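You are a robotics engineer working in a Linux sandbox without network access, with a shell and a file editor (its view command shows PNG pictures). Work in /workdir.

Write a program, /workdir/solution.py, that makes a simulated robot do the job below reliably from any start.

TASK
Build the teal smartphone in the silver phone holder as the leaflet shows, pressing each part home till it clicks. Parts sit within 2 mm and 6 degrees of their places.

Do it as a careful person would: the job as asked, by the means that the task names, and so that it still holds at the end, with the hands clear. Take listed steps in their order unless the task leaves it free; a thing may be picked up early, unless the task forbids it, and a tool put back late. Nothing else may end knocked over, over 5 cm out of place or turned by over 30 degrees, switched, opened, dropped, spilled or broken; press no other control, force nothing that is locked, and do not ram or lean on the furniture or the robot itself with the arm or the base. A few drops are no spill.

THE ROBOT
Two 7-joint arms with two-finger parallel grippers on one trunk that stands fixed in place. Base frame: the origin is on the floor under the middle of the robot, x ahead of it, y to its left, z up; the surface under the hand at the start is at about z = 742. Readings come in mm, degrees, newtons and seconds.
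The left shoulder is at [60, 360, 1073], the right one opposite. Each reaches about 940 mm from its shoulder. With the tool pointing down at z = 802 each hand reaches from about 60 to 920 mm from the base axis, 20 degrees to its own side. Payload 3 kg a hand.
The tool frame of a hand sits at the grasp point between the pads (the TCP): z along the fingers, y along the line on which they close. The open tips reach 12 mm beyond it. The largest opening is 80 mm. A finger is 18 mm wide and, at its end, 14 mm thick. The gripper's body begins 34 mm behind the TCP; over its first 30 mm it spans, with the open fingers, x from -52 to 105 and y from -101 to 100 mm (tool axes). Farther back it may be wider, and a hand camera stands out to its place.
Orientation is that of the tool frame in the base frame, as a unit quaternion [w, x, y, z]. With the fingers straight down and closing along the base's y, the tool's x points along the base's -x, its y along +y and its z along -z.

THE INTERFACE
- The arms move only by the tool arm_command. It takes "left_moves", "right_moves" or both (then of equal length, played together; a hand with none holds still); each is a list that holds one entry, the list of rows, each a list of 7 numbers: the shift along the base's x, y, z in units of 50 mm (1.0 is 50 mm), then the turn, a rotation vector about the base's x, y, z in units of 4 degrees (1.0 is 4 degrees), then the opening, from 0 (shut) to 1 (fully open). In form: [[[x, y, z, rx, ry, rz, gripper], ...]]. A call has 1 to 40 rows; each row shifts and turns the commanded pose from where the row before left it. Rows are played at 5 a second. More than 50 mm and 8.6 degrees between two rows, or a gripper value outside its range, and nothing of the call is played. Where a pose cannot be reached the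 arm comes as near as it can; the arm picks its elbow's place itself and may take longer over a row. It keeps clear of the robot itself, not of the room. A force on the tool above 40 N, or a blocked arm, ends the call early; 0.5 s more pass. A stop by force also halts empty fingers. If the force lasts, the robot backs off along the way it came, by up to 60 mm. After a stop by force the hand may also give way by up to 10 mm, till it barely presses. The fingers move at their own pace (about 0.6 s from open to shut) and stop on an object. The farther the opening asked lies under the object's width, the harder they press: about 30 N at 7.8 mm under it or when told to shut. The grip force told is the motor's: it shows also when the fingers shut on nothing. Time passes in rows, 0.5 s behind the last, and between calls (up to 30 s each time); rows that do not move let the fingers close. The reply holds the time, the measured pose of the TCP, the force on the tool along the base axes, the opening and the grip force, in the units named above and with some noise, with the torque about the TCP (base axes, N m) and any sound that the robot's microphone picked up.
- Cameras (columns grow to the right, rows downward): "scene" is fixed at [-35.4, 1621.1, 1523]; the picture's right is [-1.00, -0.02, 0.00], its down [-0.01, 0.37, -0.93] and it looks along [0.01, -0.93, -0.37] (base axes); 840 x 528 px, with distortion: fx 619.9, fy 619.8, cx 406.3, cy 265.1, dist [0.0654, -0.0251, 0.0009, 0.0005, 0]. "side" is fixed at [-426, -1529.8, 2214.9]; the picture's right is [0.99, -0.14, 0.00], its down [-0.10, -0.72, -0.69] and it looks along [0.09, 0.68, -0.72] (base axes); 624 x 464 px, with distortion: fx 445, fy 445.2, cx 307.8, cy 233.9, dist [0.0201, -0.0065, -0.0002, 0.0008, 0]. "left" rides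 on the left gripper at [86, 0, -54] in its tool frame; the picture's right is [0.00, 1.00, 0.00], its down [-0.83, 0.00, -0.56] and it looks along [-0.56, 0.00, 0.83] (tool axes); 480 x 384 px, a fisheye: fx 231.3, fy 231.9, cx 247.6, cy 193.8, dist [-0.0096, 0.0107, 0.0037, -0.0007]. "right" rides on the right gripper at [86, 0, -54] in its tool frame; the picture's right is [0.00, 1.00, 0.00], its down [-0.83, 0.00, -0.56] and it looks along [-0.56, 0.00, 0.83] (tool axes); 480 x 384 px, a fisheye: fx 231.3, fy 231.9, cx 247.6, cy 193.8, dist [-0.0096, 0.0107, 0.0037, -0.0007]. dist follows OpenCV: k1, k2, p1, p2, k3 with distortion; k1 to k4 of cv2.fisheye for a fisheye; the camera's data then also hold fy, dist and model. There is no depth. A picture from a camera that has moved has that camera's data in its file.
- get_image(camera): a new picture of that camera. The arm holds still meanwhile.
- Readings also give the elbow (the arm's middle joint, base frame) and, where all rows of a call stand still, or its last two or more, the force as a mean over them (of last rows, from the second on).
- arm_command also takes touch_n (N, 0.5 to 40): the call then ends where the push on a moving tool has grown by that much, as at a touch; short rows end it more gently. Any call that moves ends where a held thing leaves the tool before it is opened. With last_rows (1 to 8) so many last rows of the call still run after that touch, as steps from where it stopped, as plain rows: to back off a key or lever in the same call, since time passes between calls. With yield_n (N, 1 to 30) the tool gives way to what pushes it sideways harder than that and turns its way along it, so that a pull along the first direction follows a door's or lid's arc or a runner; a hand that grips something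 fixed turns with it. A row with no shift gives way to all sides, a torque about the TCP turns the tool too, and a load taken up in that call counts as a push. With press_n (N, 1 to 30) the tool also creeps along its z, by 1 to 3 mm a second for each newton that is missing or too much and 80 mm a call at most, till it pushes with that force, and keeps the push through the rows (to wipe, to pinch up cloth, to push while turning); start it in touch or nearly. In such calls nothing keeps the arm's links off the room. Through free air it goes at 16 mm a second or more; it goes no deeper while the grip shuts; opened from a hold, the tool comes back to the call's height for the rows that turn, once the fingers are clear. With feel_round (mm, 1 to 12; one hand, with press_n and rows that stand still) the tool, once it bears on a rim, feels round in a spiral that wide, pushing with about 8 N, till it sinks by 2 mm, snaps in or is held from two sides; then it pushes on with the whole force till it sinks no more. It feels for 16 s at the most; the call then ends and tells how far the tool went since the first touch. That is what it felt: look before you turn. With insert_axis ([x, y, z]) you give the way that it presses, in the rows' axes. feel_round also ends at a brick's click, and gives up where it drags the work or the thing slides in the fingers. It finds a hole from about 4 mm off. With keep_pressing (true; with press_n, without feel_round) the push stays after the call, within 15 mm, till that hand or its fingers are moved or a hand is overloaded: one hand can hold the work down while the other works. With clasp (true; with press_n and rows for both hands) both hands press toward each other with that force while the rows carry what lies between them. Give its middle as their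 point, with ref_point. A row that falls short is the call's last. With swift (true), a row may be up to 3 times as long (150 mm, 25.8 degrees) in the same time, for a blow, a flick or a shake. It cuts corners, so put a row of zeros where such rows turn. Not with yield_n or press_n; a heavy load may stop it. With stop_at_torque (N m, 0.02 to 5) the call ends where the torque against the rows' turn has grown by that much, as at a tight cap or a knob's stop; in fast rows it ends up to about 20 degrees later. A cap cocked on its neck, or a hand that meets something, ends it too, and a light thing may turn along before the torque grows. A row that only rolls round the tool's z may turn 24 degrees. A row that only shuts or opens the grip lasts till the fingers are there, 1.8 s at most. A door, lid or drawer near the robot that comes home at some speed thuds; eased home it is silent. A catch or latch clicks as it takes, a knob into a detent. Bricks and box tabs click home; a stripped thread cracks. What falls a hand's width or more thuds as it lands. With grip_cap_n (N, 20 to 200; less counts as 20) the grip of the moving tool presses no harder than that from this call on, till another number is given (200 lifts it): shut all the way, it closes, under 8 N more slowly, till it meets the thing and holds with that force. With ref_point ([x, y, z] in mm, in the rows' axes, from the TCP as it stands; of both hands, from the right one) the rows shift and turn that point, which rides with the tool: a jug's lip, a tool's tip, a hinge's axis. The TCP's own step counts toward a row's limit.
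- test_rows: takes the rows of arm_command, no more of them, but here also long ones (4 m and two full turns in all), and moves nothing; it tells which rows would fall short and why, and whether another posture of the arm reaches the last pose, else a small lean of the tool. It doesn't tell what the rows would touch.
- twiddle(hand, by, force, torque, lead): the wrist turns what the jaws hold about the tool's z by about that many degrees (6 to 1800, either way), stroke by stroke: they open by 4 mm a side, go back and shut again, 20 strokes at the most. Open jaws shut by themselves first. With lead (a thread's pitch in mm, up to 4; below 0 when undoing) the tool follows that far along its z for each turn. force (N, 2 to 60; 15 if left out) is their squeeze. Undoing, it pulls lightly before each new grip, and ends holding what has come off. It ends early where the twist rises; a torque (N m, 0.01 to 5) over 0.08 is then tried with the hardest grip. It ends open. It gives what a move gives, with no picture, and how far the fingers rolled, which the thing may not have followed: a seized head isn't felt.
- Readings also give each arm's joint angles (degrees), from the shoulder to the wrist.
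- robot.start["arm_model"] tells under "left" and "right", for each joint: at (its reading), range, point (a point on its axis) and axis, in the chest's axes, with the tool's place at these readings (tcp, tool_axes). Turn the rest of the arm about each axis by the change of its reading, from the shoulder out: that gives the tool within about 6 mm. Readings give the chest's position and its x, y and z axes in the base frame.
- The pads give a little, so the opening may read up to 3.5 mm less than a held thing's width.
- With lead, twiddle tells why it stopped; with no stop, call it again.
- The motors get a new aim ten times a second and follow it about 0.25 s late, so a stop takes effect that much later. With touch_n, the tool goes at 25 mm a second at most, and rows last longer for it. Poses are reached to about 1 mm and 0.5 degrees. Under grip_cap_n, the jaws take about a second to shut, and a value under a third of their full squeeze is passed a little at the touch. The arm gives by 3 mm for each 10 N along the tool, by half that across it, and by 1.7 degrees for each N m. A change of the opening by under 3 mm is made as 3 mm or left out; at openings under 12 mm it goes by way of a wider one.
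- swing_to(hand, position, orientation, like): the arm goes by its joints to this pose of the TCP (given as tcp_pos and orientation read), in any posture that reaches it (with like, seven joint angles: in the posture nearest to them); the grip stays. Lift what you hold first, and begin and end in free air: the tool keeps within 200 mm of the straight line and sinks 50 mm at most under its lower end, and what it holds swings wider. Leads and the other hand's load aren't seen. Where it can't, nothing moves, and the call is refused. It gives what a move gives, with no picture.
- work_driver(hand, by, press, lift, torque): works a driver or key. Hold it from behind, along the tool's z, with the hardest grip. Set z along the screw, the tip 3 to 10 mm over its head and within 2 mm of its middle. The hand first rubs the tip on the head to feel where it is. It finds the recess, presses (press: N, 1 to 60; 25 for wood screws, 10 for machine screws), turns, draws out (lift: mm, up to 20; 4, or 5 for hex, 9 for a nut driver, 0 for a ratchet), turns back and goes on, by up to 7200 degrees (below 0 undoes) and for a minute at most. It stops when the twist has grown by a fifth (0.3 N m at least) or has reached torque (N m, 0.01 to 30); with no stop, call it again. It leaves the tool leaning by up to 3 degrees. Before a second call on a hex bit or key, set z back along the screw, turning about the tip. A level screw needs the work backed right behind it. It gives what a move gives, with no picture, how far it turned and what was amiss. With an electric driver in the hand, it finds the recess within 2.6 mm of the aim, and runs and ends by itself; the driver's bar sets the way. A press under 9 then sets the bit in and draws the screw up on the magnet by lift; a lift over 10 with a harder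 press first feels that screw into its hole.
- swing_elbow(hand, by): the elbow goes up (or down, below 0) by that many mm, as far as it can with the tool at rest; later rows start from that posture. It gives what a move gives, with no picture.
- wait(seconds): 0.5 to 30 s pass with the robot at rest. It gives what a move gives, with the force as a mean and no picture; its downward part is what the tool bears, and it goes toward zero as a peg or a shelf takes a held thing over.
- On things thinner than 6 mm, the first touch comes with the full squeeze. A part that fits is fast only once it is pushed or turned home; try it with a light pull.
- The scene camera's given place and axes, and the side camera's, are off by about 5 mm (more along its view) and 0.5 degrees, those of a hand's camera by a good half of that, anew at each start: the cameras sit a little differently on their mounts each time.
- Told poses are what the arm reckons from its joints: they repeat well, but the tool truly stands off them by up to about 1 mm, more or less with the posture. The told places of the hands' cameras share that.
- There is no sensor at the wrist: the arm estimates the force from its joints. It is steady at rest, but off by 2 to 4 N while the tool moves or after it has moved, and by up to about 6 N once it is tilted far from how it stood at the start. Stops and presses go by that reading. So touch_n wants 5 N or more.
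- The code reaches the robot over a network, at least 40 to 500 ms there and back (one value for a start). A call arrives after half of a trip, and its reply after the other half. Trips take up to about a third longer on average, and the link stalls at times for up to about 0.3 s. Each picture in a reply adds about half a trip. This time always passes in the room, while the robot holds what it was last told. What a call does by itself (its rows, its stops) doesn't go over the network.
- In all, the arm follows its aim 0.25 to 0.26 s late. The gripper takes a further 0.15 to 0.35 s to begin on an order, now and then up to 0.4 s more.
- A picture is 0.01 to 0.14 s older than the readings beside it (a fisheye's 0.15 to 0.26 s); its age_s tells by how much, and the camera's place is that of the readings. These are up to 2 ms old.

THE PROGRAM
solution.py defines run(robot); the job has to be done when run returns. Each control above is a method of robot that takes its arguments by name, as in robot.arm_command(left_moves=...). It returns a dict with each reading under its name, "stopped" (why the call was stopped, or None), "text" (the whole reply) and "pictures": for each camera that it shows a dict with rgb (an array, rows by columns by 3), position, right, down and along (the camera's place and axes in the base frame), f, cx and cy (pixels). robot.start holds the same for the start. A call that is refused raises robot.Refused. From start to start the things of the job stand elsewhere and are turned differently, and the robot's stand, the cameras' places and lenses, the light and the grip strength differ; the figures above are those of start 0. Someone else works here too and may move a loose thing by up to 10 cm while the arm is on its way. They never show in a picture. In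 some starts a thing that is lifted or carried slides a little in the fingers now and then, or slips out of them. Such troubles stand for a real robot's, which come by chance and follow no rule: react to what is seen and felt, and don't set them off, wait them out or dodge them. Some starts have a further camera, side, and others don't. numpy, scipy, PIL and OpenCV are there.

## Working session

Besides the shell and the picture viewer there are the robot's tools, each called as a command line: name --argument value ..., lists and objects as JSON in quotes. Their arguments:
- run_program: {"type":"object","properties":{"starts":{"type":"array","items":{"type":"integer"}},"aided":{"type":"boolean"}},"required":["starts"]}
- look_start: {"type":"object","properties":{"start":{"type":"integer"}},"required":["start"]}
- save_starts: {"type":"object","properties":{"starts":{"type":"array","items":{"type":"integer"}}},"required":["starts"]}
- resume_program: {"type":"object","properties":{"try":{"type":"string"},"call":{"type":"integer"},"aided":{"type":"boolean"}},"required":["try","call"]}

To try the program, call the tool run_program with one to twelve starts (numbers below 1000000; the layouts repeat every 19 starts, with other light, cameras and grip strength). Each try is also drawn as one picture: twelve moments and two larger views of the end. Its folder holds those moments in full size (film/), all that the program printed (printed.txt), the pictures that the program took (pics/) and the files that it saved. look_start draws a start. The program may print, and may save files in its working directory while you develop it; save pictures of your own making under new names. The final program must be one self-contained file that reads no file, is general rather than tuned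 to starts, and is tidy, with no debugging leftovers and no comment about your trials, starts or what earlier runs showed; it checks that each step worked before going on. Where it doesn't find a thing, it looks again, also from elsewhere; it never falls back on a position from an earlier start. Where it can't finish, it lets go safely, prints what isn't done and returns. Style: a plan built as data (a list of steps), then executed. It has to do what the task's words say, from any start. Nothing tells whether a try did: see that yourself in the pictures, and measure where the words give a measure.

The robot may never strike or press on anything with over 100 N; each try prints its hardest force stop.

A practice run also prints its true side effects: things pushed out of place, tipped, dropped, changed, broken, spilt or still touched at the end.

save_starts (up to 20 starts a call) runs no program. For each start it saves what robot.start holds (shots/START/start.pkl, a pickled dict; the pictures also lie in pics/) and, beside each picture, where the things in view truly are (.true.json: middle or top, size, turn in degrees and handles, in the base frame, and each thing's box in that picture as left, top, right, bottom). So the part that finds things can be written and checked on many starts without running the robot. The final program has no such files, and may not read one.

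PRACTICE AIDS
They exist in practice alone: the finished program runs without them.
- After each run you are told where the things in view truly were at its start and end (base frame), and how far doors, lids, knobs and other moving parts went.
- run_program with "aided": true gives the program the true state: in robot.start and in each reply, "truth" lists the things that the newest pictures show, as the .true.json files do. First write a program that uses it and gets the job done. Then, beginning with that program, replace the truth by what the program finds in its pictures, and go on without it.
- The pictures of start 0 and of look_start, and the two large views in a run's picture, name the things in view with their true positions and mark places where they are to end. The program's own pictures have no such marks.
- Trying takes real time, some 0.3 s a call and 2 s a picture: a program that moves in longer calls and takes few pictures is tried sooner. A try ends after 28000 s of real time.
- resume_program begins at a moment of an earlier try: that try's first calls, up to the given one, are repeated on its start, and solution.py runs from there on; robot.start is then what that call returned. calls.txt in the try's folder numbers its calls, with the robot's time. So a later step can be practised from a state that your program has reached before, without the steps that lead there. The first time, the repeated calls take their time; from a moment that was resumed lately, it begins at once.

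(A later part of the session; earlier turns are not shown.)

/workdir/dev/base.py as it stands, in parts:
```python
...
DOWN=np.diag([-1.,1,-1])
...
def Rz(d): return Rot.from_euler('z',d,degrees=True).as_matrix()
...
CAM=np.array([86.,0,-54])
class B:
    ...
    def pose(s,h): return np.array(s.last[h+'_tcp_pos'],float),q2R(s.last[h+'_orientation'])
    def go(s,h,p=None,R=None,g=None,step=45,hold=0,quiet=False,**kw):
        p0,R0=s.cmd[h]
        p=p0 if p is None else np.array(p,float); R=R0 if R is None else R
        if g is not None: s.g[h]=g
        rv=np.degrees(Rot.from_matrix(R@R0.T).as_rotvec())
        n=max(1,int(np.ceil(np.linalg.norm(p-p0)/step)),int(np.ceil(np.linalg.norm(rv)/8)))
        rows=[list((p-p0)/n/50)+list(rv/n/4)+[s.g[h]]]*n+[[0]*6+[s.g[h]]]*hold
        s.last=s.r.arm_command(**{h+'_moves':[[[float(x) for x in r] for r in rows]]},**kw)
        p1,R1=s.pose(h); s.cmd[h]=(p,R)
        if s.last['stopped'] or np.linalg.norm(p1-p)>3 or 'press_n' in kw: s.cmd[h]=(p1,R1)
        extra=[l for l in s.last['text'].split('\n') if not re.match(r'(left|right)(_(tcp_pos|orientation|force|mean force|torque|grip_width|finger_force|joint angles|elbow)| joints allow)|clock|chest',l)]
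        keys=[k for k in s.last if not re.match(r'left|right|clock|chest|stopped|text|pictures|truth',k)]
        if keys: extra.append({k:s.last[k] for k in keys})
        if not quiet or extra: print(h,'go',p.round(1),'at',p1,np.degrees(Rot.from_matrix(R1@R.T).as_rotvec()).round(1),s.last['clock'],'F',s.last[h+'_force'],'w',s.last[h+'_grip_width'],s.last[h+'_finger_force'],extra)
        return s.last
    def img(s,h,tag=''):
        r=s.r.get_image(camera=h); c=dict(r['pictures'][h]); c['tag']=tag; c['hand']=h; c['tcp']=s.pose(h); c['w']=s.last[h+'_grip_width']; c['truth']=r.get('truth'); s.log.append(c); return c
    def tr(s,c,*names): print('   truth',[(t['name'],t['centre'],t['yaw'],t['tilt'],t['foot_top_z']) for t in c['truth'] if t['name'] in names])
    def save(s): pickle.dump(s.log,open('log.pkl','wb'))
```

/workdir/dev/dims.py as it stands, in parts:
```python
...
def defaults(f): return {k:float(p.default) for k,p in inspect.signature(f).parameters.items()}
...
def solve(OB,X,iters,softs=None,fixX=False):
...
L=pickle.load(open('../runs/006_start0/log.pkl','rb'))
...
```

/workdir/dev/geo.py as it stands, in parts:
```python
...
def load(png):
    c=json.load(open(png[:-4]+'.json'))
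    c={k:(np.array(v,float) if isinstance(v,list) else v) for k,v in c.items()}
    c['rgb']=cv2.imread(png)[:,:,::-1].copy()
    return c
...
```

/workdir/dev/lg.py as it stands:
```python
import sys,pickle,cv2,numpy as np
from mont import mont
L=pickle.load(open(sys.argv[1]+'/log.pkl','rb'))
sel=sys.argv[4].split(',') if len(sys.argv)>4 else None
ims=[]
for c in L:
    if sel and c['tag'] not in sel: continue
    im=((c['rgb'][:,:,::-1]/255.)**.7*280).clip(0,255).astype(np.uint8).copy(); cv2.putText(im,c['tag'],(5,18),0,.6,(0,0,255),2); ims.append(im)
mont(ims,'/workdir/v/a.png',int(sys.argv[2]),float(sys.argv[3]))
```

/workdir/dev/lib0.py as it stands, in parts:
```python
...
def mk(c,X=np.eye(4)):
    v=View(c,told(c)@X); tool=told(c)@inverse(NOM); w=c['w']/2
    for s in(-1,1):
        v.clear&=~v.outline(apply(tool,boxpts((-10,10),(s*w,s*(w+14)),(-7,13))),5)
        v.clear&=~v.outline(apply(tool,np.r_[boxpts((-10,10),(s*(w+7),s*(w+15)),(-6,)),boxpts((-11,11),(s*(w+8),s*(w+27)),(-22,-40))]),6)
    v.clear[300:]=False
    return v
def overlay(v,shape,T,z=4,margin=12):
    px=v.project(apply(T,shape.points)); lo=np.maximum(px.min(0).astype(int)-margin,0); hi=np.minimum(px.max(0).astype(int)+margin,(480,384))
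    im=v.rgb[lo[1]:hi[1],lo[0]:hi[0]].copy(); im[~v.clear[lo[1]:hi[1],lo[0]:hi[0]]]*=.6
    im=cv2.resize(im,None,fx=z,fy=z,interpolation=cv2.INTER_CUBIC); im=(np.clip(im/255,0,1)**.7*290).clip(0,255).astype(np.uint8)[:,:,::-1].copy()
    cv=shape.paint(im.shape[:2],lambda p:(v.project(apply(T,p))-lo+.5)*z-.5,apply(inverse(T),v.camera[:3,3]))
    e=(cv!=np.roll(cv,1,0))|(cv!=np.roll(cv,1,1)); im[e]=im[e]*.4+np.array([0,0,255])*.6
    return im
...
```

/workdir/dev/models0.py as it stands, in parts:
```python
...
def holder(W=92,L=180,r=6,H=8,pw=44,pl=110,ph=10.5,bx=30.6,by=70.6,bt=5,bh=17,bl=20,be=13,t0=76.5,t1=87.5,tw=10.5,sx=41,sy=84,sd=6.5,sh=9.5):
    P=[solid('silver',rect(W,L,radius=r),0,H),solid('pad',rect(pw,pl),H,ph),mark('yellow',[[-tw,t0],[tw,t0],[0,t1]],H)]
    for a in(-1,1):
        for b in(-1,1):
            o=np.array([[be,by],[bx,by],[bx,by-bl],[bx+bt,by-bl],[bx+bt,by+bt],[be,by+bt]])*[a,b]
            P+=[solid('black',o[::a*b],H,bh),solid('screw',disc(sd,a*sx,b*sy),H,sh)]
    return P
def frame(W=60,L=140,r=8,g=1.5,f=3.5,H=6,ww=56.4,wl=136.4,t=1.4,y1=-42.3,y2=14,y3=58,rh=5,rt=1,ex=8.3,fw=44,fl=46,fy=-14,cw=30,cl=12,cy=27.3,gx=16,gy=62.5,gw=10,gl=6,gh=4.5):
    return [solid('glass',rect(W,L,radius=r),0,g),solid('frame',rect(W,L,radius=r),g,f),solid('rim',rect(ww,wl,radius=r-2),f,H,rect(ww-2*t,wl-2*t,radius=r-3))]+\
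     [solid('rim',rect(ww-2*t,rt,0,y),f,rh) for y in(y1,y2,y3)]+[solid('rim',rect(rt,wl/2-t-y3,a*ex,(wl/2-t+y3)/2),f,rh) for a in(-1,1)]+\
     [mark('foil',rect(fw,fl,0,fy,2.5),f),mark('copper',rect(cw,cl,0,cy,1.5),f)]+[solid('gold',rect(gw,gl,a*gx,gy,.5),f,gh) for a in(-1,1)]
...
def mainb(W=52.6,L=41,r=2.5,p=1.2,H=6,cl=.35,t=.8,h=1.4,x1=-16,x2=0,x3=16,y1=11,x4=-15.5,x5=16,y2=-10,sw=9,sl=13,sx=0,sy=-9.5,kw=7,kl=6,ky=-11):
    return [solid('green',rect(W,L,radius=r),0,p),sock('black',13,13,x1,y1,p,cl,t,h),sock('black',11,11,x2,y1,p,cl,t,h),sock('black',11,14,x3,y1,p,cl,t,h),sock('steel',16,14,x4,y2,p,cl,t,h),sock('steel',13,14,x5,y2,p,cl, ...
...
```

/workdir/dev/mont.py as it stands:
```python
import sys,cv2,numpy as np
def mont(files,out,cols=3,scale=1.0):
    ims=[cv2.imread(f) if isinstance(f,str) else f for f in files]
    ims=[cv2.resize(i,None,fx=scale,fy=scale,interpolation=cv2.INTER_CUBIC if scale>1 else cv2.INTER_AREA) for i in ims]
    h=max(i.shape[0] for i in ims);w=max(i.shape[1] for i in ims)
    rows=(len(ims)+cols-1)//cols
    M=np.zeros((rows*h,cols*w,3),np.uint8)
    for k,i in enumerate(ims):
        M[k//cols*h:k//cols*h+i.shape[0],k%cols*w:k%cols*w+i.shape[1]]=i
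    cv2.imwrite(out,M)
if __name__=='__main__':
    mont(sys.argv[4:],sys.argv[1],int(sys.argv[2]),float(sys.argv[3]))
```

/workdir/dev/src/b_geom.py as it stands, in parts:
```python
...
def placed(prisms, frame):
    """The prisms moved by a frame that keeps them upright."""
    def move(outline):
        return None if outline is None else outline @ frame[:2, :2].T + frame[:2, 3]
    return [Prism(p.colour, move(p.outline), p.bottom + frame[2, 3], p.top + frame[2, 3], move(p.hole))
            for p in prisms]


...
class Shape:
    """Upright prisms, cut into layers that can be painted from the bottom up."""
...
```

```bash
cd /workdir; cut -c1-250 runs/009*/printed.txt; cd dev; python lg.py ../runs/009_start0 4 0.8
```

```text
left go [600. 100. 830.] at [600.1  99.4 830. ] [ 0.   0.6 -0.1] 35.0 F [0.4, -0.7, -1.4] w 79.9 0.1 []
left go [569.1 232.6 757.5] at [569.2 232.8 758.1] [ 0.7 -0.2 -0. ] 40.5 F [2.1, -0.3, 0.7] w 15.8 0.0 []
left go [569.1 232.6 757.5] at [569.1 232.8 758.2] [ 0.7 -0.2 -0. ] 42.5 F [2.1, -0.5, 0.9] w 6.8 30.6 []
left go [569.1 232.6 807.5] at [568.8 232.9 807.2] [ 0.6  0.1 -0.2] 44.4 F [1.0, 0.5, -3.4] w 6.8 29.7 []
 err [ 0.4 -0.6  0. ]
  cmd 5.5 at [-0.3  0.   6. ] F [0.9, 0.4, -1.3] w 6.8
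  cmd 4.0 at [0.1 0.  4.9] F [1.0, 0.7, -1.5] w 6.8
  cmd 2.5 at [0.2 0.  3.4] F [2.0, 0.7, -1.6] w 6.8
  cmd 1.0 at [0.2 0.  1.8] F [2.0, 1.0, -0.8] w 6.8
  cmd -0.5 at [ 0.3 -0.2  1.3] F [1.9, 0.8, 1.3] w 6.8
  cmd -2.0 at [ 0.4 -0.2  1.4] F [1.2, 1.4, 5.1] w 6.8
  cmd -3.5 at [ 0.4 -0.3  1.3] F [2.1, 1.9, 6.9] w 6.8
  cmd -5.0 at [ 0.4 -0.5  1.2] F [1.6, 1.1, 10.6] w 6.8
  cmd -6.5 at [ 0.6 -0.5  1.2] F [1.0, 1.7, 12.3] w 6.8
  cmd -8.0 at [ 0.7 -0.6  1. ] F [0.3, 2.4, 14.2] w 6.8
left go [571.7 -80.6 765.2] at [572.2 -80.3 774.9] [-0.2 -0.6 -0.2] 61.4 F [-0.9, 3.8, 17.2] w 6.8 29.9 ['heard: snap', {'heard': 'snap'}]
  cmd -9.5 at [ 0.9 -0.3  0.2] F [-0.9, 3.8, 17.2] w 6.8
  cmd -11.0 at [ 1.  -0.3  0.2] F [-2.1, 6.2, 19.8] w 6.8
  cmd -12.5 at [ 1.1 -0.3 -0.3] F [-2.9, 6.9, 22.9] w 6.8
  cmd -14.0 at [ 1.1 -0.4 -0.3] F [-4.1, 7.9, 25.8] w 6.8
  cmd -15.5 at [ 1.1 -0.4 -0.5] F [-4.8, 8.8, 28.0] w 6.8
left go [571.7 -80.6 774.7] at [571.7 -80.3 775.7] [-0.2 -0.5 -0.3] 68.5 F [2.8, 0.6, -2.1] w 13.0 0.1 []
left go [571.3 -80.  824.7] at [571.4 -79.3 824.8] [-0.2 -0.3 -0.2] 70.0 F [1.7, 1.2, -3.7] w 13.0 0.0 []
   truth [('charging board', [575.0, -80.0, 762.0], -90.0, 0, [759.0, 765.0])]
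left go [708.8 182.  768.5] at [708.9 182.6 769.2] [ 0.1  0.2 -0. ] 79.4 F [1.4, -1.1, 1.1] w 18.0 0.0 []
left go [708.8 182.  768.5] at [708.9 182.6 769.3] [ 0.1  0.2 -0. ] 81.4 F [1.5, -1.1, 1.1] w 9.0 30.4 []
left go [708.8 182.  818.5] at [708.2 182.7 819.4] [ 0.1  0.2 -0. ] 83.3 F [0.1, 0.4, -3.5] w 9.0 30.2 []
 err [-0.3 -0.5  0. ]
  cmd 5.5 at [-0.2  0.2  6.1] F [0.5, 0.1, -1.5] w 9.0
  cmd 4.0 at [-0.2  0.3  5.2] F [0.6, 0.3, -1.2] w 9.0
  cmd 2.5 at [ 0. -0.  3.] F [0.9, -0.3, 0.1] w 9.0
  cmd 1.0 at [ 0.2 -0.1  2.6] F [0.7, 0.0, 1.6] w 9.0
  cmd -0.5 at [ 0.3 -0.2  2.5] F [0.3, 0.5, 3.9] w 9.0
  cmd -2.0 at [ 0.5 -0.3  2.6] F [1.1, 1.3, 6.9] w 9.0
  cmd -3.5 at [ 0.5 -0.6  2.5] F [0.3, 1.7, 8.6] w 9.0
  cmd -5.0 at [ 0.5 -0.8  2.1] F [-0.8, 1.5, 12.1] w 9.0
  cmd -6.5 at [ 0.4 -1.1  1.6] F [-1.4, 2.2, 13.3] w 9.0
left go [656.  -80.5 766.7] at [656.5 -80.6 775.7] [0.1 0.2 0.2] 97.2 F [-2.9, 3.2, 15.6] w 9.0 30.2 ['heard: snap', {'heard': 'snap'}]
  cmd -8.0 at [ 0.2 -0.6  1. ] F [-2.9, 3.2, 15.6] w 9.0
  cmd -9.5 at [ 0.3 -0.8  0.9] F [-6.4, 6.2, 19.4] w 9.0
  cmd -11.0 at [ 0.3 -1.   0.8] F [-6.5, 4.7, 20.5] w 9.0
  cmd -12.5 at [ 0.5 -1.1  0. ] F [-4.9, 4.9, 21.7] w 9.0
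  cmd -14.0 at [ 0.6 -1.1 -0.2] F [-6.3, 5.9, 23.5] w 9.0
  cmd -15.5 at [ 0.6 -1.2 -0.3] F [-7.9, 7.1, 27.1] w 9.0
left go [656.  -80.5 774.9] at [656.  -80.3 774.9] [0.2 0.3 0.1] 105.3 F [1.5, 0.5, 0.3] w 14.8 0.1 []
left go [656.3 -80.  824.7] at [656.2 -80.2 825. ] [0.2 0.3 0.1] 106.8 F [2.6, 0.3, -2.3] w 14.8 0.1 []
   truth [('main board', [666.0, -79.0, 762.0], -90.0, 0, [759.0, 765.0])]
```

View /workdir/v/a.png

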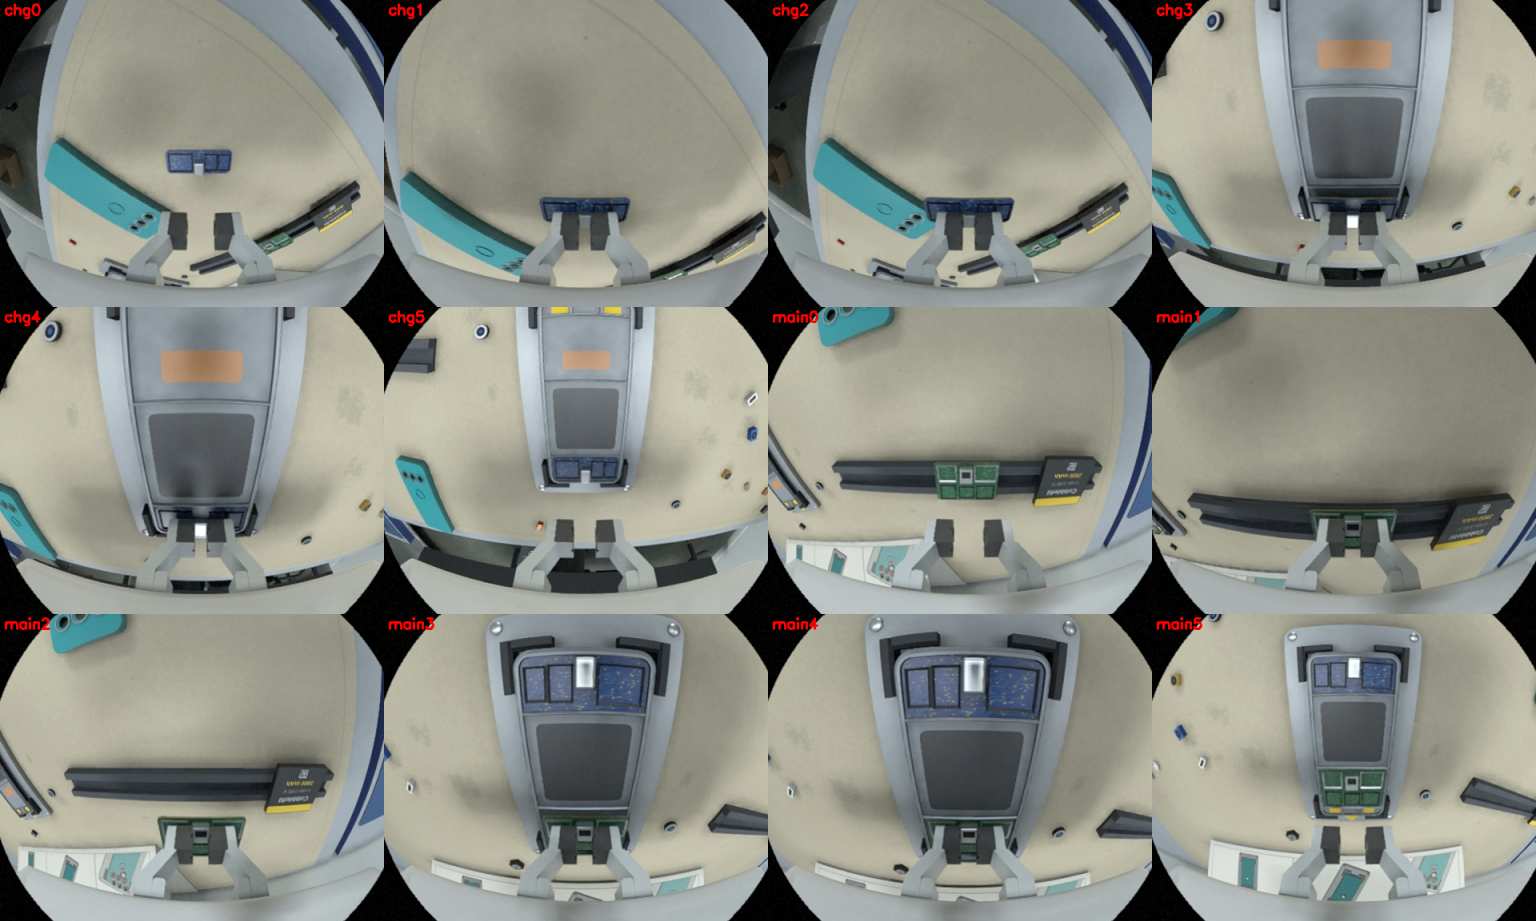

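```bash
cd /workdir/dev; cat > mech.py <<'E'
def PT(x,y,z,yaw):
    T=np.eye(4); T[:3,:3]=Rz(yaw); T[:3,3]=[x,y,z]; return T
def yawof(R): return np.degrees(np.arctan2(R[1,0],R[0,0]))
def tool(T,gx,gy,tip,a):
    return (T@[gx,gy,tip+12.5,1])[:3], T[:3,:3]@Rz(a)@DOWN
def via(b,h,p,R,**kw):
    y0=yawof(b.cmd[h][1]@DOWN); y1=yawof(R@DOWN); mid={'left':-70,'right':66}[h]
    y0=(y0-mid+180)%360-180+mid; y1=(y1-mid+180)%360-180+mid
    if abs(y1-y0)>170: b.go(h,(b.cmd[h][0]+p)/2,Rz((y0+y1)/2)@DOWN,quiet=True)
    b.go(h,p,R,quiet=True,**kw)
def pick(b,h,T,gx,gy,tip,a,w,name,full):
    p,R=tool(T,gx,gy,tip,a)
    via(b,h,p+[0,0,50],R,g=min(1,(w+8)/80)); c=b.img(h,name+'0')
    t=[t for t in c['truth'] if t['name']==full]
    if t:
        t=min(t,key=lambda t:np.hypot(*(t['centre'][:2]-T[:2,3])))
        if np.hypot(*(t['centre'][:2]-T[:2,3]))>5:
            print('MOVED',t['centre'],t['yaw']); T=PT(*t['centre'][:2],T[2,3],t['yaw']); p,R=tool(T,gx,gy,tip,a); via(b,h,p+[0,0,50],R)
    b.go(h,p+[0,0,8],R,step=20,quiet=True)
    b.go(h,p,R,step=4,hold=1,quiet=True)
    b.go(h,g=0,hold=3,quiet=True); e=(b.pose(h)[0]-p).round(1); w0=b.last[h+'_grip_width']
    b.go(h,p+[0,0,50],R,step=15,quiet=True); b.img(h,name+'2'); print(name,'picked',e,w0,b.last[h+'_grip_width'],b.last[h+'_finger_force'])
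def place(b,h,T,gx,gy,tip,a,w,name,full,up=7,n=16,fmax=29):
    p,R=tool(T,gx,gy,tip,a)
    via(b,h,p+[0,0,50],R)
    b.go(h,p+[0,0,up],R,step=15,hold=1,quiet=True); e=p+[0,0,up]-b.pose(h)[0]; e[2]=0; b.img(h,name+'3')
    s=''
    for k in range(n):
        q=p+e+[0,0,up-3-2*k]
        b.go(h,q,R,quiet=2); b.cmd[h]=(q,R)
        s+=' %.1f/%.0f'%(b.pose(h)[0][2]-p[2],b.last[h+'_force'][2])+(' '+b.last['heard'] if 'heard' in b.last else '')
        if b.last[h+'_force'][2]>fmax or 'heard' in b.last: break
    print('   ',s,(b.pose(h)[0]-p).round(1)[:2],b.last[h+'_force'][:2],b.last[h+'_grip_width'])
    q=b.pose(h)[0]; b.go(h,[*b.cmd[h][0][:2],q[2]+.5],R,quiet=True)
    b.go(h,g=min(1,(w+3)/80),hold=3,quiet=True)
    b.go(h,p+[0,0,50],R,step=15,quiet=True); c=b.img(h,name+'5'); b.tr(c,full)
def both(b,h,T,S,gx,gy,tip,a,w,name,full):
    pick(b,h,T,gx,gy,tip,a,w,name,full); place(b,h,S,gx,gy,tip,a,w,name,full)
def shots(b,h,name,p,yaws,dist=115):
    for y in yaws:
        R=Rz(y)@DOWN; c=np.array(p,float)-R@np.array([-.564,0,.826])*dist
        via(b,h,c-R@CAM,R,hold=1,g=1); b.img(h,name)
PH=PT(630.3,-79.4,756,-90)
def seat(x,y,z): return PH@PT(x,y,z,0)
E
sed -i 's/if not quiet or extra: print/if not quiet or (extra and quiet!=2): print/' base.py
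cat > e9.py <<'E'
def run(robot):
    b=B(robot); h='left'
    b.cmd[h]=(b.cmd[h][0],DOWN)
    b.go(h,[550,300,900],DOWN,quiet=True)
    h='right'; b.cmd[h]=(b.cmd[h][0],DOWN)
    b.go(h,[600,-150,850],DOWN,quiet=True)
    shots(b,h,'top',(670,-80,762),(-40,0,45,90,135),110); shots(b,h,'bot',(585,-80,762),(135,90,45,0),110)
    both(b,h,PT(647.3,-241.4,742,135.6-180),seat(0,62.4,3.2),0,0,3,90,15,'ear','earpiece')
    both(b,h,PT(669.2,-392.6,742,-178.6+180),seat(15.8,25.6,4.4),1,0,1.8,180,14,'radio','radio shield')
    both(b,h,PT(515.4,-374.8,742,-106),seat(-15.8,25.6,4.4),-1,0,1.8,180,14,'proc','processor shield')
    both(b,h,PT(555.1,-246.7,742,-16.3),seat(0,46.7,4.4),0,0,2.5,90,11,'wide','wide camera')
    both(b,h,PT(758.5,-154,742,25.5-90),seat(-16,46.7,4.4),-2,0,4.4,180,13,'mcam','main camera')
    both(b,h,PT(609.9,-263,742,-68.2),seat(16,46.7,4.4),2,0,4.4,180,14,'zoom','zoom camera')
    both(b,h,PT(467.4,-417,742,-17.9),seat(-14.5,-54.7,4.4),-1,0,2.5,180,15,'spk','loudspeaker')
    both(b,h,PT(531.3,-306,742,-50.6),seat(9.65,-54.7,4.4),4.5,0,2,180,14,'vib','vibration unit')
    both(b,h,PT(477.3,-23.6,742,63.3-180),seat(20.15,-54.7,4.4),4,0,2.3,180,13,'port','headphone port')
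    shots(b,h,'top2',(670,-80,762),(-40,0,45,90,135),110); shots(b,h,'bot2',(585,-80,762),(135,90,45,0),110)
    b.save()
E
cd ..; cat dev/base.py dev/mech.py dev/e9.py > solution.py
```

```text
(no output)
```

resume_program --try "runs/009_start0" --call 87 --aided true

```text
start 0: the program ran to its end; ended at 414 s after 252 calls; force stops 1, the hardest at 40 N; side effects: none; picture: runs/010_start0/film.png
truly, at the start (base frame, mm): phone frame middle [537.0, 46.0, 745.0], turned -97.0 degrees; main board middle [718.0, 179.0, 756.0], turned -106.0 degrees; charging board middle [566.0, 235.0, 745.0], turned 33.0 degrees; processor shield middle [515.0, -375.0, 744.0], turned -106.0 degrees; radio shield middle [669.0, -393.0, 744.0], turned -179.0 degrees; earpiece middle [647.0, -242.0, 745.0], turned 136.0 degrees; main camera middle [757.0, -155.0, 745.0], turned 26.0 degrees; wide camera middle [555.0, -247.0, 745.0], turned -16.0 degrees; zoom camera middle [609.0, -263.0, 745.0], turned -68.0 degrees; loudspeaker middle [467.0, -417.0, 745.0], turned -18.0 degrees; vibration unit middle [531.0, -307.0, 744.0], turned -51.0 degrees; headphone port middle [477.0, -24.0, 745.0], turned 63.0 degrees; slim battery middle [743.0, 265.0, 756.0], turned -106.0 degrees; back cover middle [508.0, 150.0, 748.0], turned -100.0 degrees; lens cap middle [511.0, -189.0, 744.0], turned -142.0 degrees; lens cap middle [556.0, -383.0, 744.0], turned 98.0 degrees
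truly, at the end (base frame, mm): phone frame middle [630.0, -80.0, 759.0], turned -90.0 degrees; main board middle [666.0, -80.0, 762.0], turned -90.0 degrees; charging board middle [575.0, -80.0, 762.0], turned -90.0 degrees; processor shield middle [640.0, -65.0, 763.0], turned -87.0 degrees; radio shield middle [656.0, -96.0, 764.0], turned 85.0 degrees; earpiece middle [693.0, -80.0, 763.0], turned 91.0 degrees; main camera middle [757.0, -155.0, 745.0], turned 26.0 degrees; wide camera middle [676.0, -80.0, 764.0], turned -90.0 degrees; zoom camera middle [677.0, -95.0, 765.0], turned -90.0 degrees; loudspeaker middle [575.0, -66.0, 764.0], turned -89.0 degrees; vibration unit middle [575.0, -90.0, 763.0], turned -90.0 degrees; headphone port middle [575.0, -100.0, 763.0], turned 90.0 degrees; slim battery middle [743.0, 265.0, 756.0], turned -106.0 degrees; back cover middle [508.0, 150.0, 748.0], turned -100.0 degrees; lens cap middle [511.0, -189.0, 744.0], turned -142.0 degrees; lens cap middle [688.0, -3.0, 744.0], turned 85.0 degrees
ops so far': '1, the hardest at 40 N'}]
     4.6/-0 2.6/-0 1.7/2 1.5/5 1.4/10 1.3/12 0.2/15 snap [0.4 0.7] [-1.9, 0.6] 11.9
right go [ 575.5 -104.1  775.9] at [ 575.7 -103.   776. ] [-0.1  0.2  0.2] 386.1 F [2.6, 3.6, -2.2] w 11.9 29.7 ['stops so far: 1, the hardest at 40 N', {'stops so far': '1, the hardest at 40 N'}]
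right go [ 575.5 -104.1  775.9] at [ 575.8 -103.9  777.1] [-0.1  0.2  0.2] 388.0 F [1.7, 0.8, -1.4] w 15.8 0.0 ['stops so far: 1, the hardest at 40 N', {'stops so far': '1, the hardest at 40 N'}]
right go [ 575.6 -103.6  825.2] at [ 576.2 -103.2  826. ] [-0.1  0.2  0.2] 389.6 F [1.7, -0.2, -1.1] w 15.8 0.0 ['stops so far: 1, the hardest at 40 N', {'stops so far': '1, the hardest at 40 N'}]
   truth [('headphone port', [575.0, -100.0, 763.0], 90.0, 0, [761.0, 766.0])]
right go [688.4 -95.4 798.9] at [687.8 -94.5 800.7] [ 0.3  0.1 -0.1] 394.3 F [1.2, -0.1, -0.4] w 79.6 0.1 ['stops so far: 1, the hardest at 40 N', {'stops so far': '1, the hardest at 40 N'}]
right go [694.  -80.  798.9] at [693.9 -79.1 800.5] [0.1 0.3 0. ] 396.6 F [1.8, -1.6, -1.6] w 79.6 0.1 ['stops so far: 1, the hardest at 40 N', {'stops so far': '1, the hardest at 40 N'}]
right go [686.9 -63.1 798.9] at [686.  -62.8 800. ] [-0.1  0.2  0. ] 399.2 F [2.1, -0.8, -0.4] w 79.6 0.2 ['stops so far: 1, the hardest at 40 N', {'stops so far': '1, the hardest at 40 N'}]
right go [670.  -56.  798.9] at [670.1 -54.6 800.7] [-0.4  0.1 -0.1] 401.7 F [1.1, 0.1, -1.4] w 79.6 0.0 ['stops so far: 1, the hardest at 40 N', {'stops so far': '1, the hardest at 40 N'}]
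right go [653.1 -63.1 798.9] at [652.5 -62.7 800.4] [-0.3 -0.1  0.2] 404.3 F [1.8, 0.5, -1.4] w 79.6 0.0 ['stops so far: 1, the hardest at 40 N', {'stops so far': '1, the hardest at 40 N'}]
right go [568.1 -63.1 798.9] at [567.3 -62.4 800.5] [-0.3 -0.1  0.1] 406.0 F [2.2, 0.1, -1.1] w 79.6 0.0 ['stops so far: 1, the hardest at 40 N', {'stops so far': '1, the hardest at 40 N'}]
right go [585.  -56.  798.9] at [584.1 -54.5 800.5] [-0.2  0.2 -0.2] 408.6 F [1.2, 0.5, -1.1] w 79.6 0.1 ['stops so far: 1, the hardest at 40 N', {'stops so far': '1, the hardest at 40 N'}]
right go [601.9 -63.1 798.9] at [601.  -62.2 800.5] [-0.   0.6  0. ] 411.1 F [1.5, 0.1, -2.2] w 79.6 0.0 ['stops so far: 1, the hardest at 40 N', {'stops so far': '1, the hardest at 40 N'}]
right go [609.  -80.  798.9] at [608.3 -79.1 800.5] [0.1 0.  0. ] 413.7 F [0.4, 0.3, -2.1] w 79.6 0.0 ['stops so far: 1, the hardest at 40 N', {'stops so far': '1, the hardest at 40 N'}]
```

```bash
cd /workdir; sed "s/\['stops so far.*//" runs/010*/printed.txt | grep -v "^right go.*[0-9] *$" | cut -c1-330; cd dev; sed -i 's/|clock|chest/|clock|chest|stops so/; s/|truth/|truth|stops so/' base.py;  python lg.py ../runs/010_start0 4 0.8 proc0,proc2,proc3,proc5,mcam0,mcam2,mcam3,mcam5,radio2,radio3,radio5,port5
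```

```text
ear picked [-0.2 -0.5 -0.4] 14.0 14.0 29.7
     4.5/-1 2.3/-0 0.9/1 0.8/3 0.5/7 0.2/10 0.0/14 0.0/18 -0.1/19 -0.1/23 -0.3/26 -0.6/31 [2.  0.7] [-8.8, -5.5] 14.0
   truth [('earpiece', [693.0, -80.0, 763.0], 91.0, 0, [760.0, 766.0])]
radio picked [ 1.4  0.8 -0.6] 13.0 13.0 30.5
     3.4/-0 1.5/-0 0.6/2 0.6/7 0.5/10 0.2/13 0.1/18 0.1/22 -0.2/24 -0.2/28 -0.3/32 [0.7 0.2] [-9.1, -5.1] 13.0
   truth [('radio shield', [655.0, -94.0, 764.0], 90.0, 1, [762.0, 766.0])]
proc picked [ 1.  1. -1.] 13.0 13.0 30.1
     3.1/-0 1.2/-0 0.3/2 0.2/6 0.1/10 0.1/14 -0.3/17 -0.3/19 -0.4/23 -0.5/27 -0.5/32 [1.5 1.3] [-8.3, -4.7] 13.0
   truth [('processor shield', [656.0, -64.0, 764.0], -90.0, 0, [762.0, 766.0])]
wide picked [ 1.2  0.3 -0.9] 10.1 10.1 30.1
     3.3/-1 1.2/-0 0.5/2 0.4/5 0.3/8 0.2/12 -0.7/15 -0.8/18 -0.8/21 -0.9/25 -0.9/29 -1.0/33 snap [1.8 0.2] [-9.1, -7.4] 10.1
right go [676.  -79.2 774.9] at [677.8 -79.3 774.9] [-0.2 -0.2 -0.2] 255.0 F [3.6, 0.5, 0.9] w 10.1 30.0 ['heard: pop', {'heard': 'pop'}]
right go [676.  -79.2 774.9] at [677.1 -79.6 774.9] [-0.1 -0.2 -0.2] 257.0 F [2.9, 0.0, 1.4] w 13.7 0.1 ['heard: snap', {'heard': 'snap'}]
   truth [('wide camera', [676.0, -80.0, 764.0], -90.0, 0, [760.0, 767.0])]
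mcam picked [ 1.8  1.8 13.8] 0.0 0.0 23.1
     3.8/-1 1.7/-1 -0.2/0 -2.2/0 -2.6/3 -2.7/6 -2.7/8 -2.8/12 -2.9/16 -3.0/20 -3.0/24 -3.1/28 -3.2/32 [0.6 0.9] [-10.6, -5.8] 0.0
right go [676.2 -61.  774.6] at [677.1 -61.6 775.9] [-0.1  0.1  0.2] 289.5 F [3.2, -0.5, 1.3] w 15.5 0.1 ['heard: pop', 'stops so far: 1, the hardest at 40 N', {'heard': 'pop', 'stops so far': '1, the hardest at 40 N'}]
   truth [('main camera', [757.0, -155.0, 745.0], 26.0, 0, [742.0, 749.0])]
zoom picked [0.6 0.1 0.2] 13.0 13.0 30.0
     4.4/-0 2.7/2 2.4/4 2.2/7 1.7/11 1.6/13 1.4/17 1.3/21 0.2/24 snap, snap [0.6 0.5] [-6.5, -2.3] 13.0
right go [676.4 -97.2 778. ] at [676.8 -96.8 778.9] [-0.4  0.1 -0.1] 313.5 F [1.5, -0.3, 1.8] w 13.0 29.8 ['heard: pop', 'stops so far: 1, the hardest at 40 N', {'heard': 'pop', 'stops so far': '1, the hardest at 40 N'}]
   truth [('zoom camera', [677.0, -96.0, 765.0], -90.0, 0, [762.0, 768.0])]
spk picked [ 0.3 -0.3  0.4] 14.0 14.0 29.6
     3.9/-1 3.4/2 3.0/6 2.6/11 2.4/13 1.1/15 snap [ 0.7 -0.3] [-2.0, -3.8] 14.0
   truth [('loudspeaker', [576.0, -65.0, 764.0], -90.0, 0, [761.0, 767.0])]
vib picked [0.3 0.6 0.6] 13.0 13.0 30.0
     4.9/-1 3.0/-1 2.0/2 1.9/6 1.7/10 0.7/13 snap [0.3 0.5] [-0.2, -1.4] 13.0
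   truth [('vibration unit', [575.0, -89.0, 763.0], -90.0, 0, [761.0, 766.0])]
port picked [0.6 0.8 0.2] 11.9 11.9 30.1
     4.6/-0 2.6/-0 1.7/2 1.5/5 1.4/10 1.3/12 0.2/15 snap [0.4 0.7] [-1.9, 0.6] 11.9
   truth [('headphone port', [575.0, -100.0, 763.0], 90.0, 0, [761.0, 766.0])]
```

View /workdir/v/a.png

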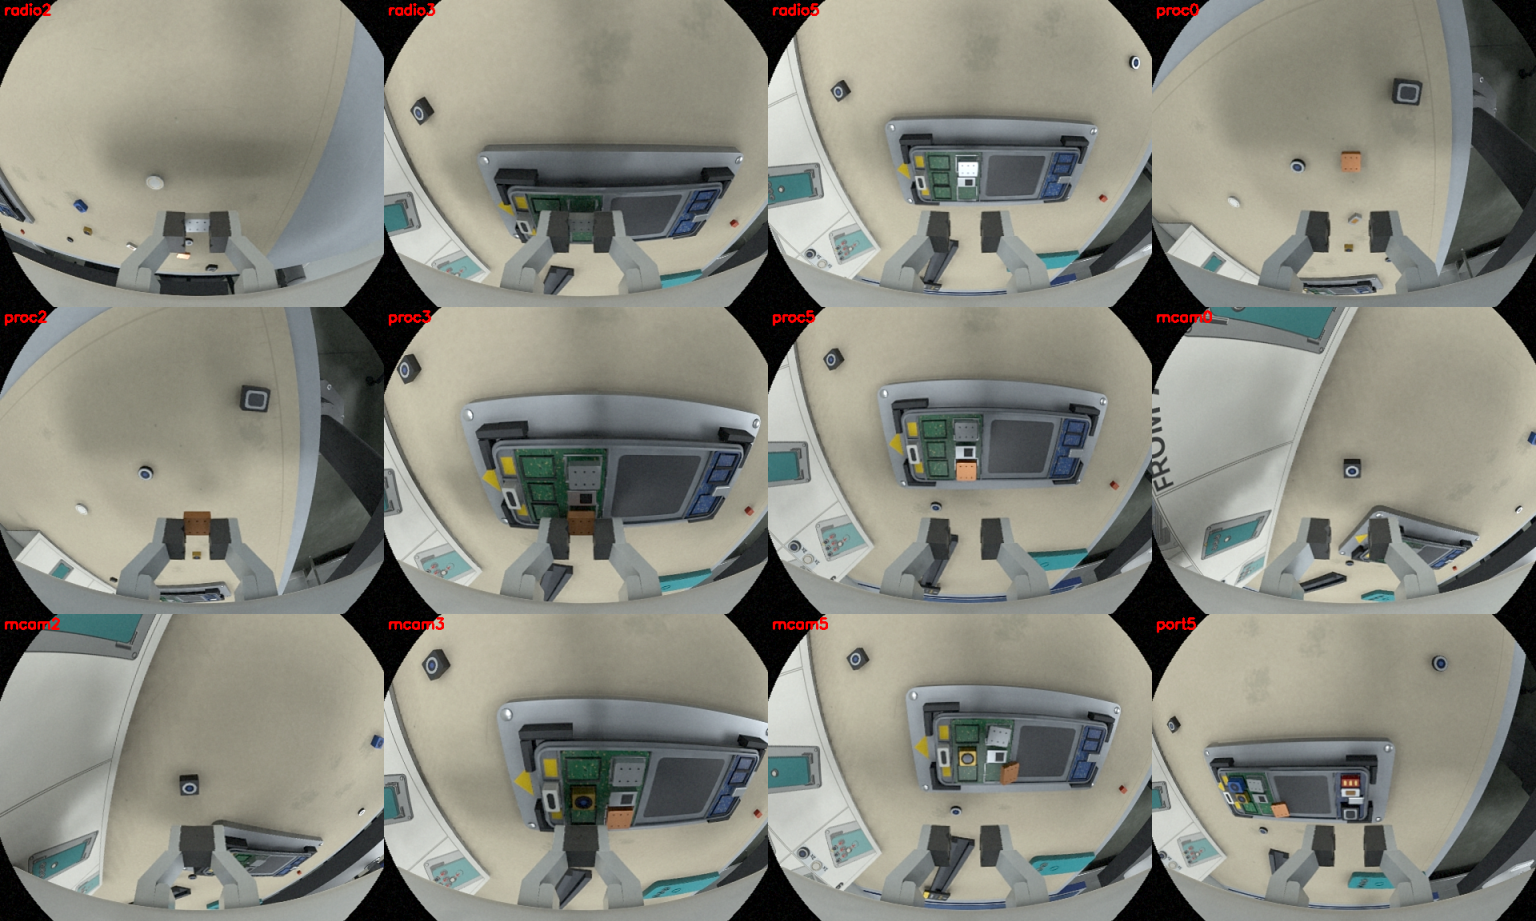

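```bash
cd /workdir/dev; cat > dims2.py <<'E'
import dims
from dims import *
OB0,X=pickle.load(open('dims.pkl','rb')); P0={o['f']:o['par'] for o in OB0}
dims.L=L=pickle.load(open('../runs/010_start0/log.pkl','rb'))
def phone(fx=0,fy=0,fz=12.6,my=36,cy=-54.7,mx=0,cx=0,bz=3.0,p=1.3,h=1.5,t=.8,cl=.45,mW=52.6,mL=41,x1=-16,x2=0,x3=16,y1=10.8,x4=-15.8,x5=15.8,y2=-10.4,sw=10,sl=14,sy=-10,mH=6,cW=52.4,cL=23,c1=-14.5,c2=9.65,c3=20.15,cs=0,uw=7.5,ul=12,uy=-4.3,cH=5.6,f=3,fH=5.6,rh=4.4,ex=8.6,y3=57.8,ww=56.2,wl=136.3,ft=1.2):
    F=frame(**{**P0['frame'],'f':f,'H':fH,'rh':rh,'ex':ex,'y3':y3,'ww':ww,'wl':wl,'t':ft})
    F+=placed(mainb(W=mW,L=mL,p=p,H=mH,cl=cl,t=t,h=h,x1=x1,x2=x2,x3=x3,y1=y1,x4=x4,x5=x5,y2=y2,sw=sw,sl=sl,sy=sy,kw=6.8,kl=5.9,ky=-11.9),pose(mx,my,bz))
    F+=placed(chg(W=cW,L=cL,p=p,H=cH,cl=cl,t=t,h=h,x1=c1,x2=c2,x3=c3,y1=cs,y2=cs,y3=cs,sw=uw,sl=ul,sy=uy),pose(cx,cy,bz))
    return placed(holder(**P0['holder']),pose(-fx,-fy,-fz))+F
dims.phone=phone
if __name__=='__main__':
    idx=[i for i,c in enumerate(L) if c['tag'] in('top','bot')]
    par=defaults(phone)
    OB=[dict(f='phone',views=idx,H=pose(630.4,-79.4,756,-90),z=756,par=par,free=list(par),M={})]
    solve(OB,X,4,(.7,0,0,0),fixX=True); pickle.dump((OB,X),open('dims2.pkl','wb'))
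    o=OB[0]; S=Shape(phone(**o['par'])); ims=[]
    for i in (idx[3],idx[6]):
        v=mk(L[i],X['right']); ims.append(overlay(v,S,v.camera@o['M'][i],4))
    mont(ims,'/workdir/v/a.png',1,1)
E
time python dims2.py; python - <<'E'
import json,glob
for s in range(19):
    z=set()
    for f in glob.glob(f'/workdir/shots/{s}/pics/*.true.json'):
        d=json.load(open(f)); d=d if isinstance(d,list) else d.get('things',d)
        z|={t['foot_top_z'][0] for t in d if t['name'] in('phone frame','back cover')}
    print(s,z,end='; ')
E
```

```text
0 {'left': array([-1.14, -3.48, -3.62,  0.15, -0.25, -0.24]), 'right': array([ 1.2 ,  0.05,  5.02,  0.04, -0.36,  0.06])} 0.6616264953114308
1 {'left': array([-1.14, -3.48, -3.62,  0.15, -0.25, -0.24]), 'right': array([ 1.2 ,  0.05,  5.02,  0.04, -0.36,  0.06])} 0.6497136546634282
2 {'left': array([-1.14, -3.48, -3.62,  0.15, -0.25, -0.24]), 'right': array([ 1.2 ,  0.05,  5.02,  0.04, -0.36,  0.06])} 0.6561670014889488
3 {'left': array([-1.14, -3.48, -3.62,  0.15, -0.25, -0.24]), 'right': array([ 1.2 ,  0.05,  5.02,  0.04, -0.36,  0.06])} 0.6593480154916692
phone [630.98 -78.97 756.35 -90.01   0.06] score 0.66 rms [0.29 0.19 0.12 0.11 0.05 0.06]
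     fx=-0.28, fy=0.45, fz=12.99, my=36.02, cy=-54.64, mx=0.48, cx=0.04, bz=3.10, p=1.36, h=1.17, t=0.78, cl=0.48, mW=53.31, mL=41.61, x1=-16.37, x2=-0.41, x3=15.47, y1=10.48, x4=-16.08, x5=15.47, y2=-10.37, sw=9.98, sl=13.98, sy=-10.00, mH=5.99, cW=52.48, cL=23.22, c1=-14.42, c2=9.63, c3=20.09, cs=-0.09, uw=7.53, ul=12.55, uy=-4.41, cH=5.19, f=3.16, fH=5.45, rh=4.41, ex=8.53, y3=57.87, ww=56.25, wl=135.98, ft=1.22
0 {742.0}; 1 {742.0}; 2 {742.0}; 3 {742.0}; 4 {742.0}; 5 {742.0}; 6 {742.0}; 7 {742.0}; 8 {742.0}; 9 {742.0}; 10 {742.0}; 11 {742.0}; 12 {742.0}; 13 {742.0}; 14 {742.0}; 15 {742.0}; 16 {742.0}; 17 {742.0}; 18 {742.0}; 
real	1m13.681s
user	2m4.937s
sys	0m3.007s
```

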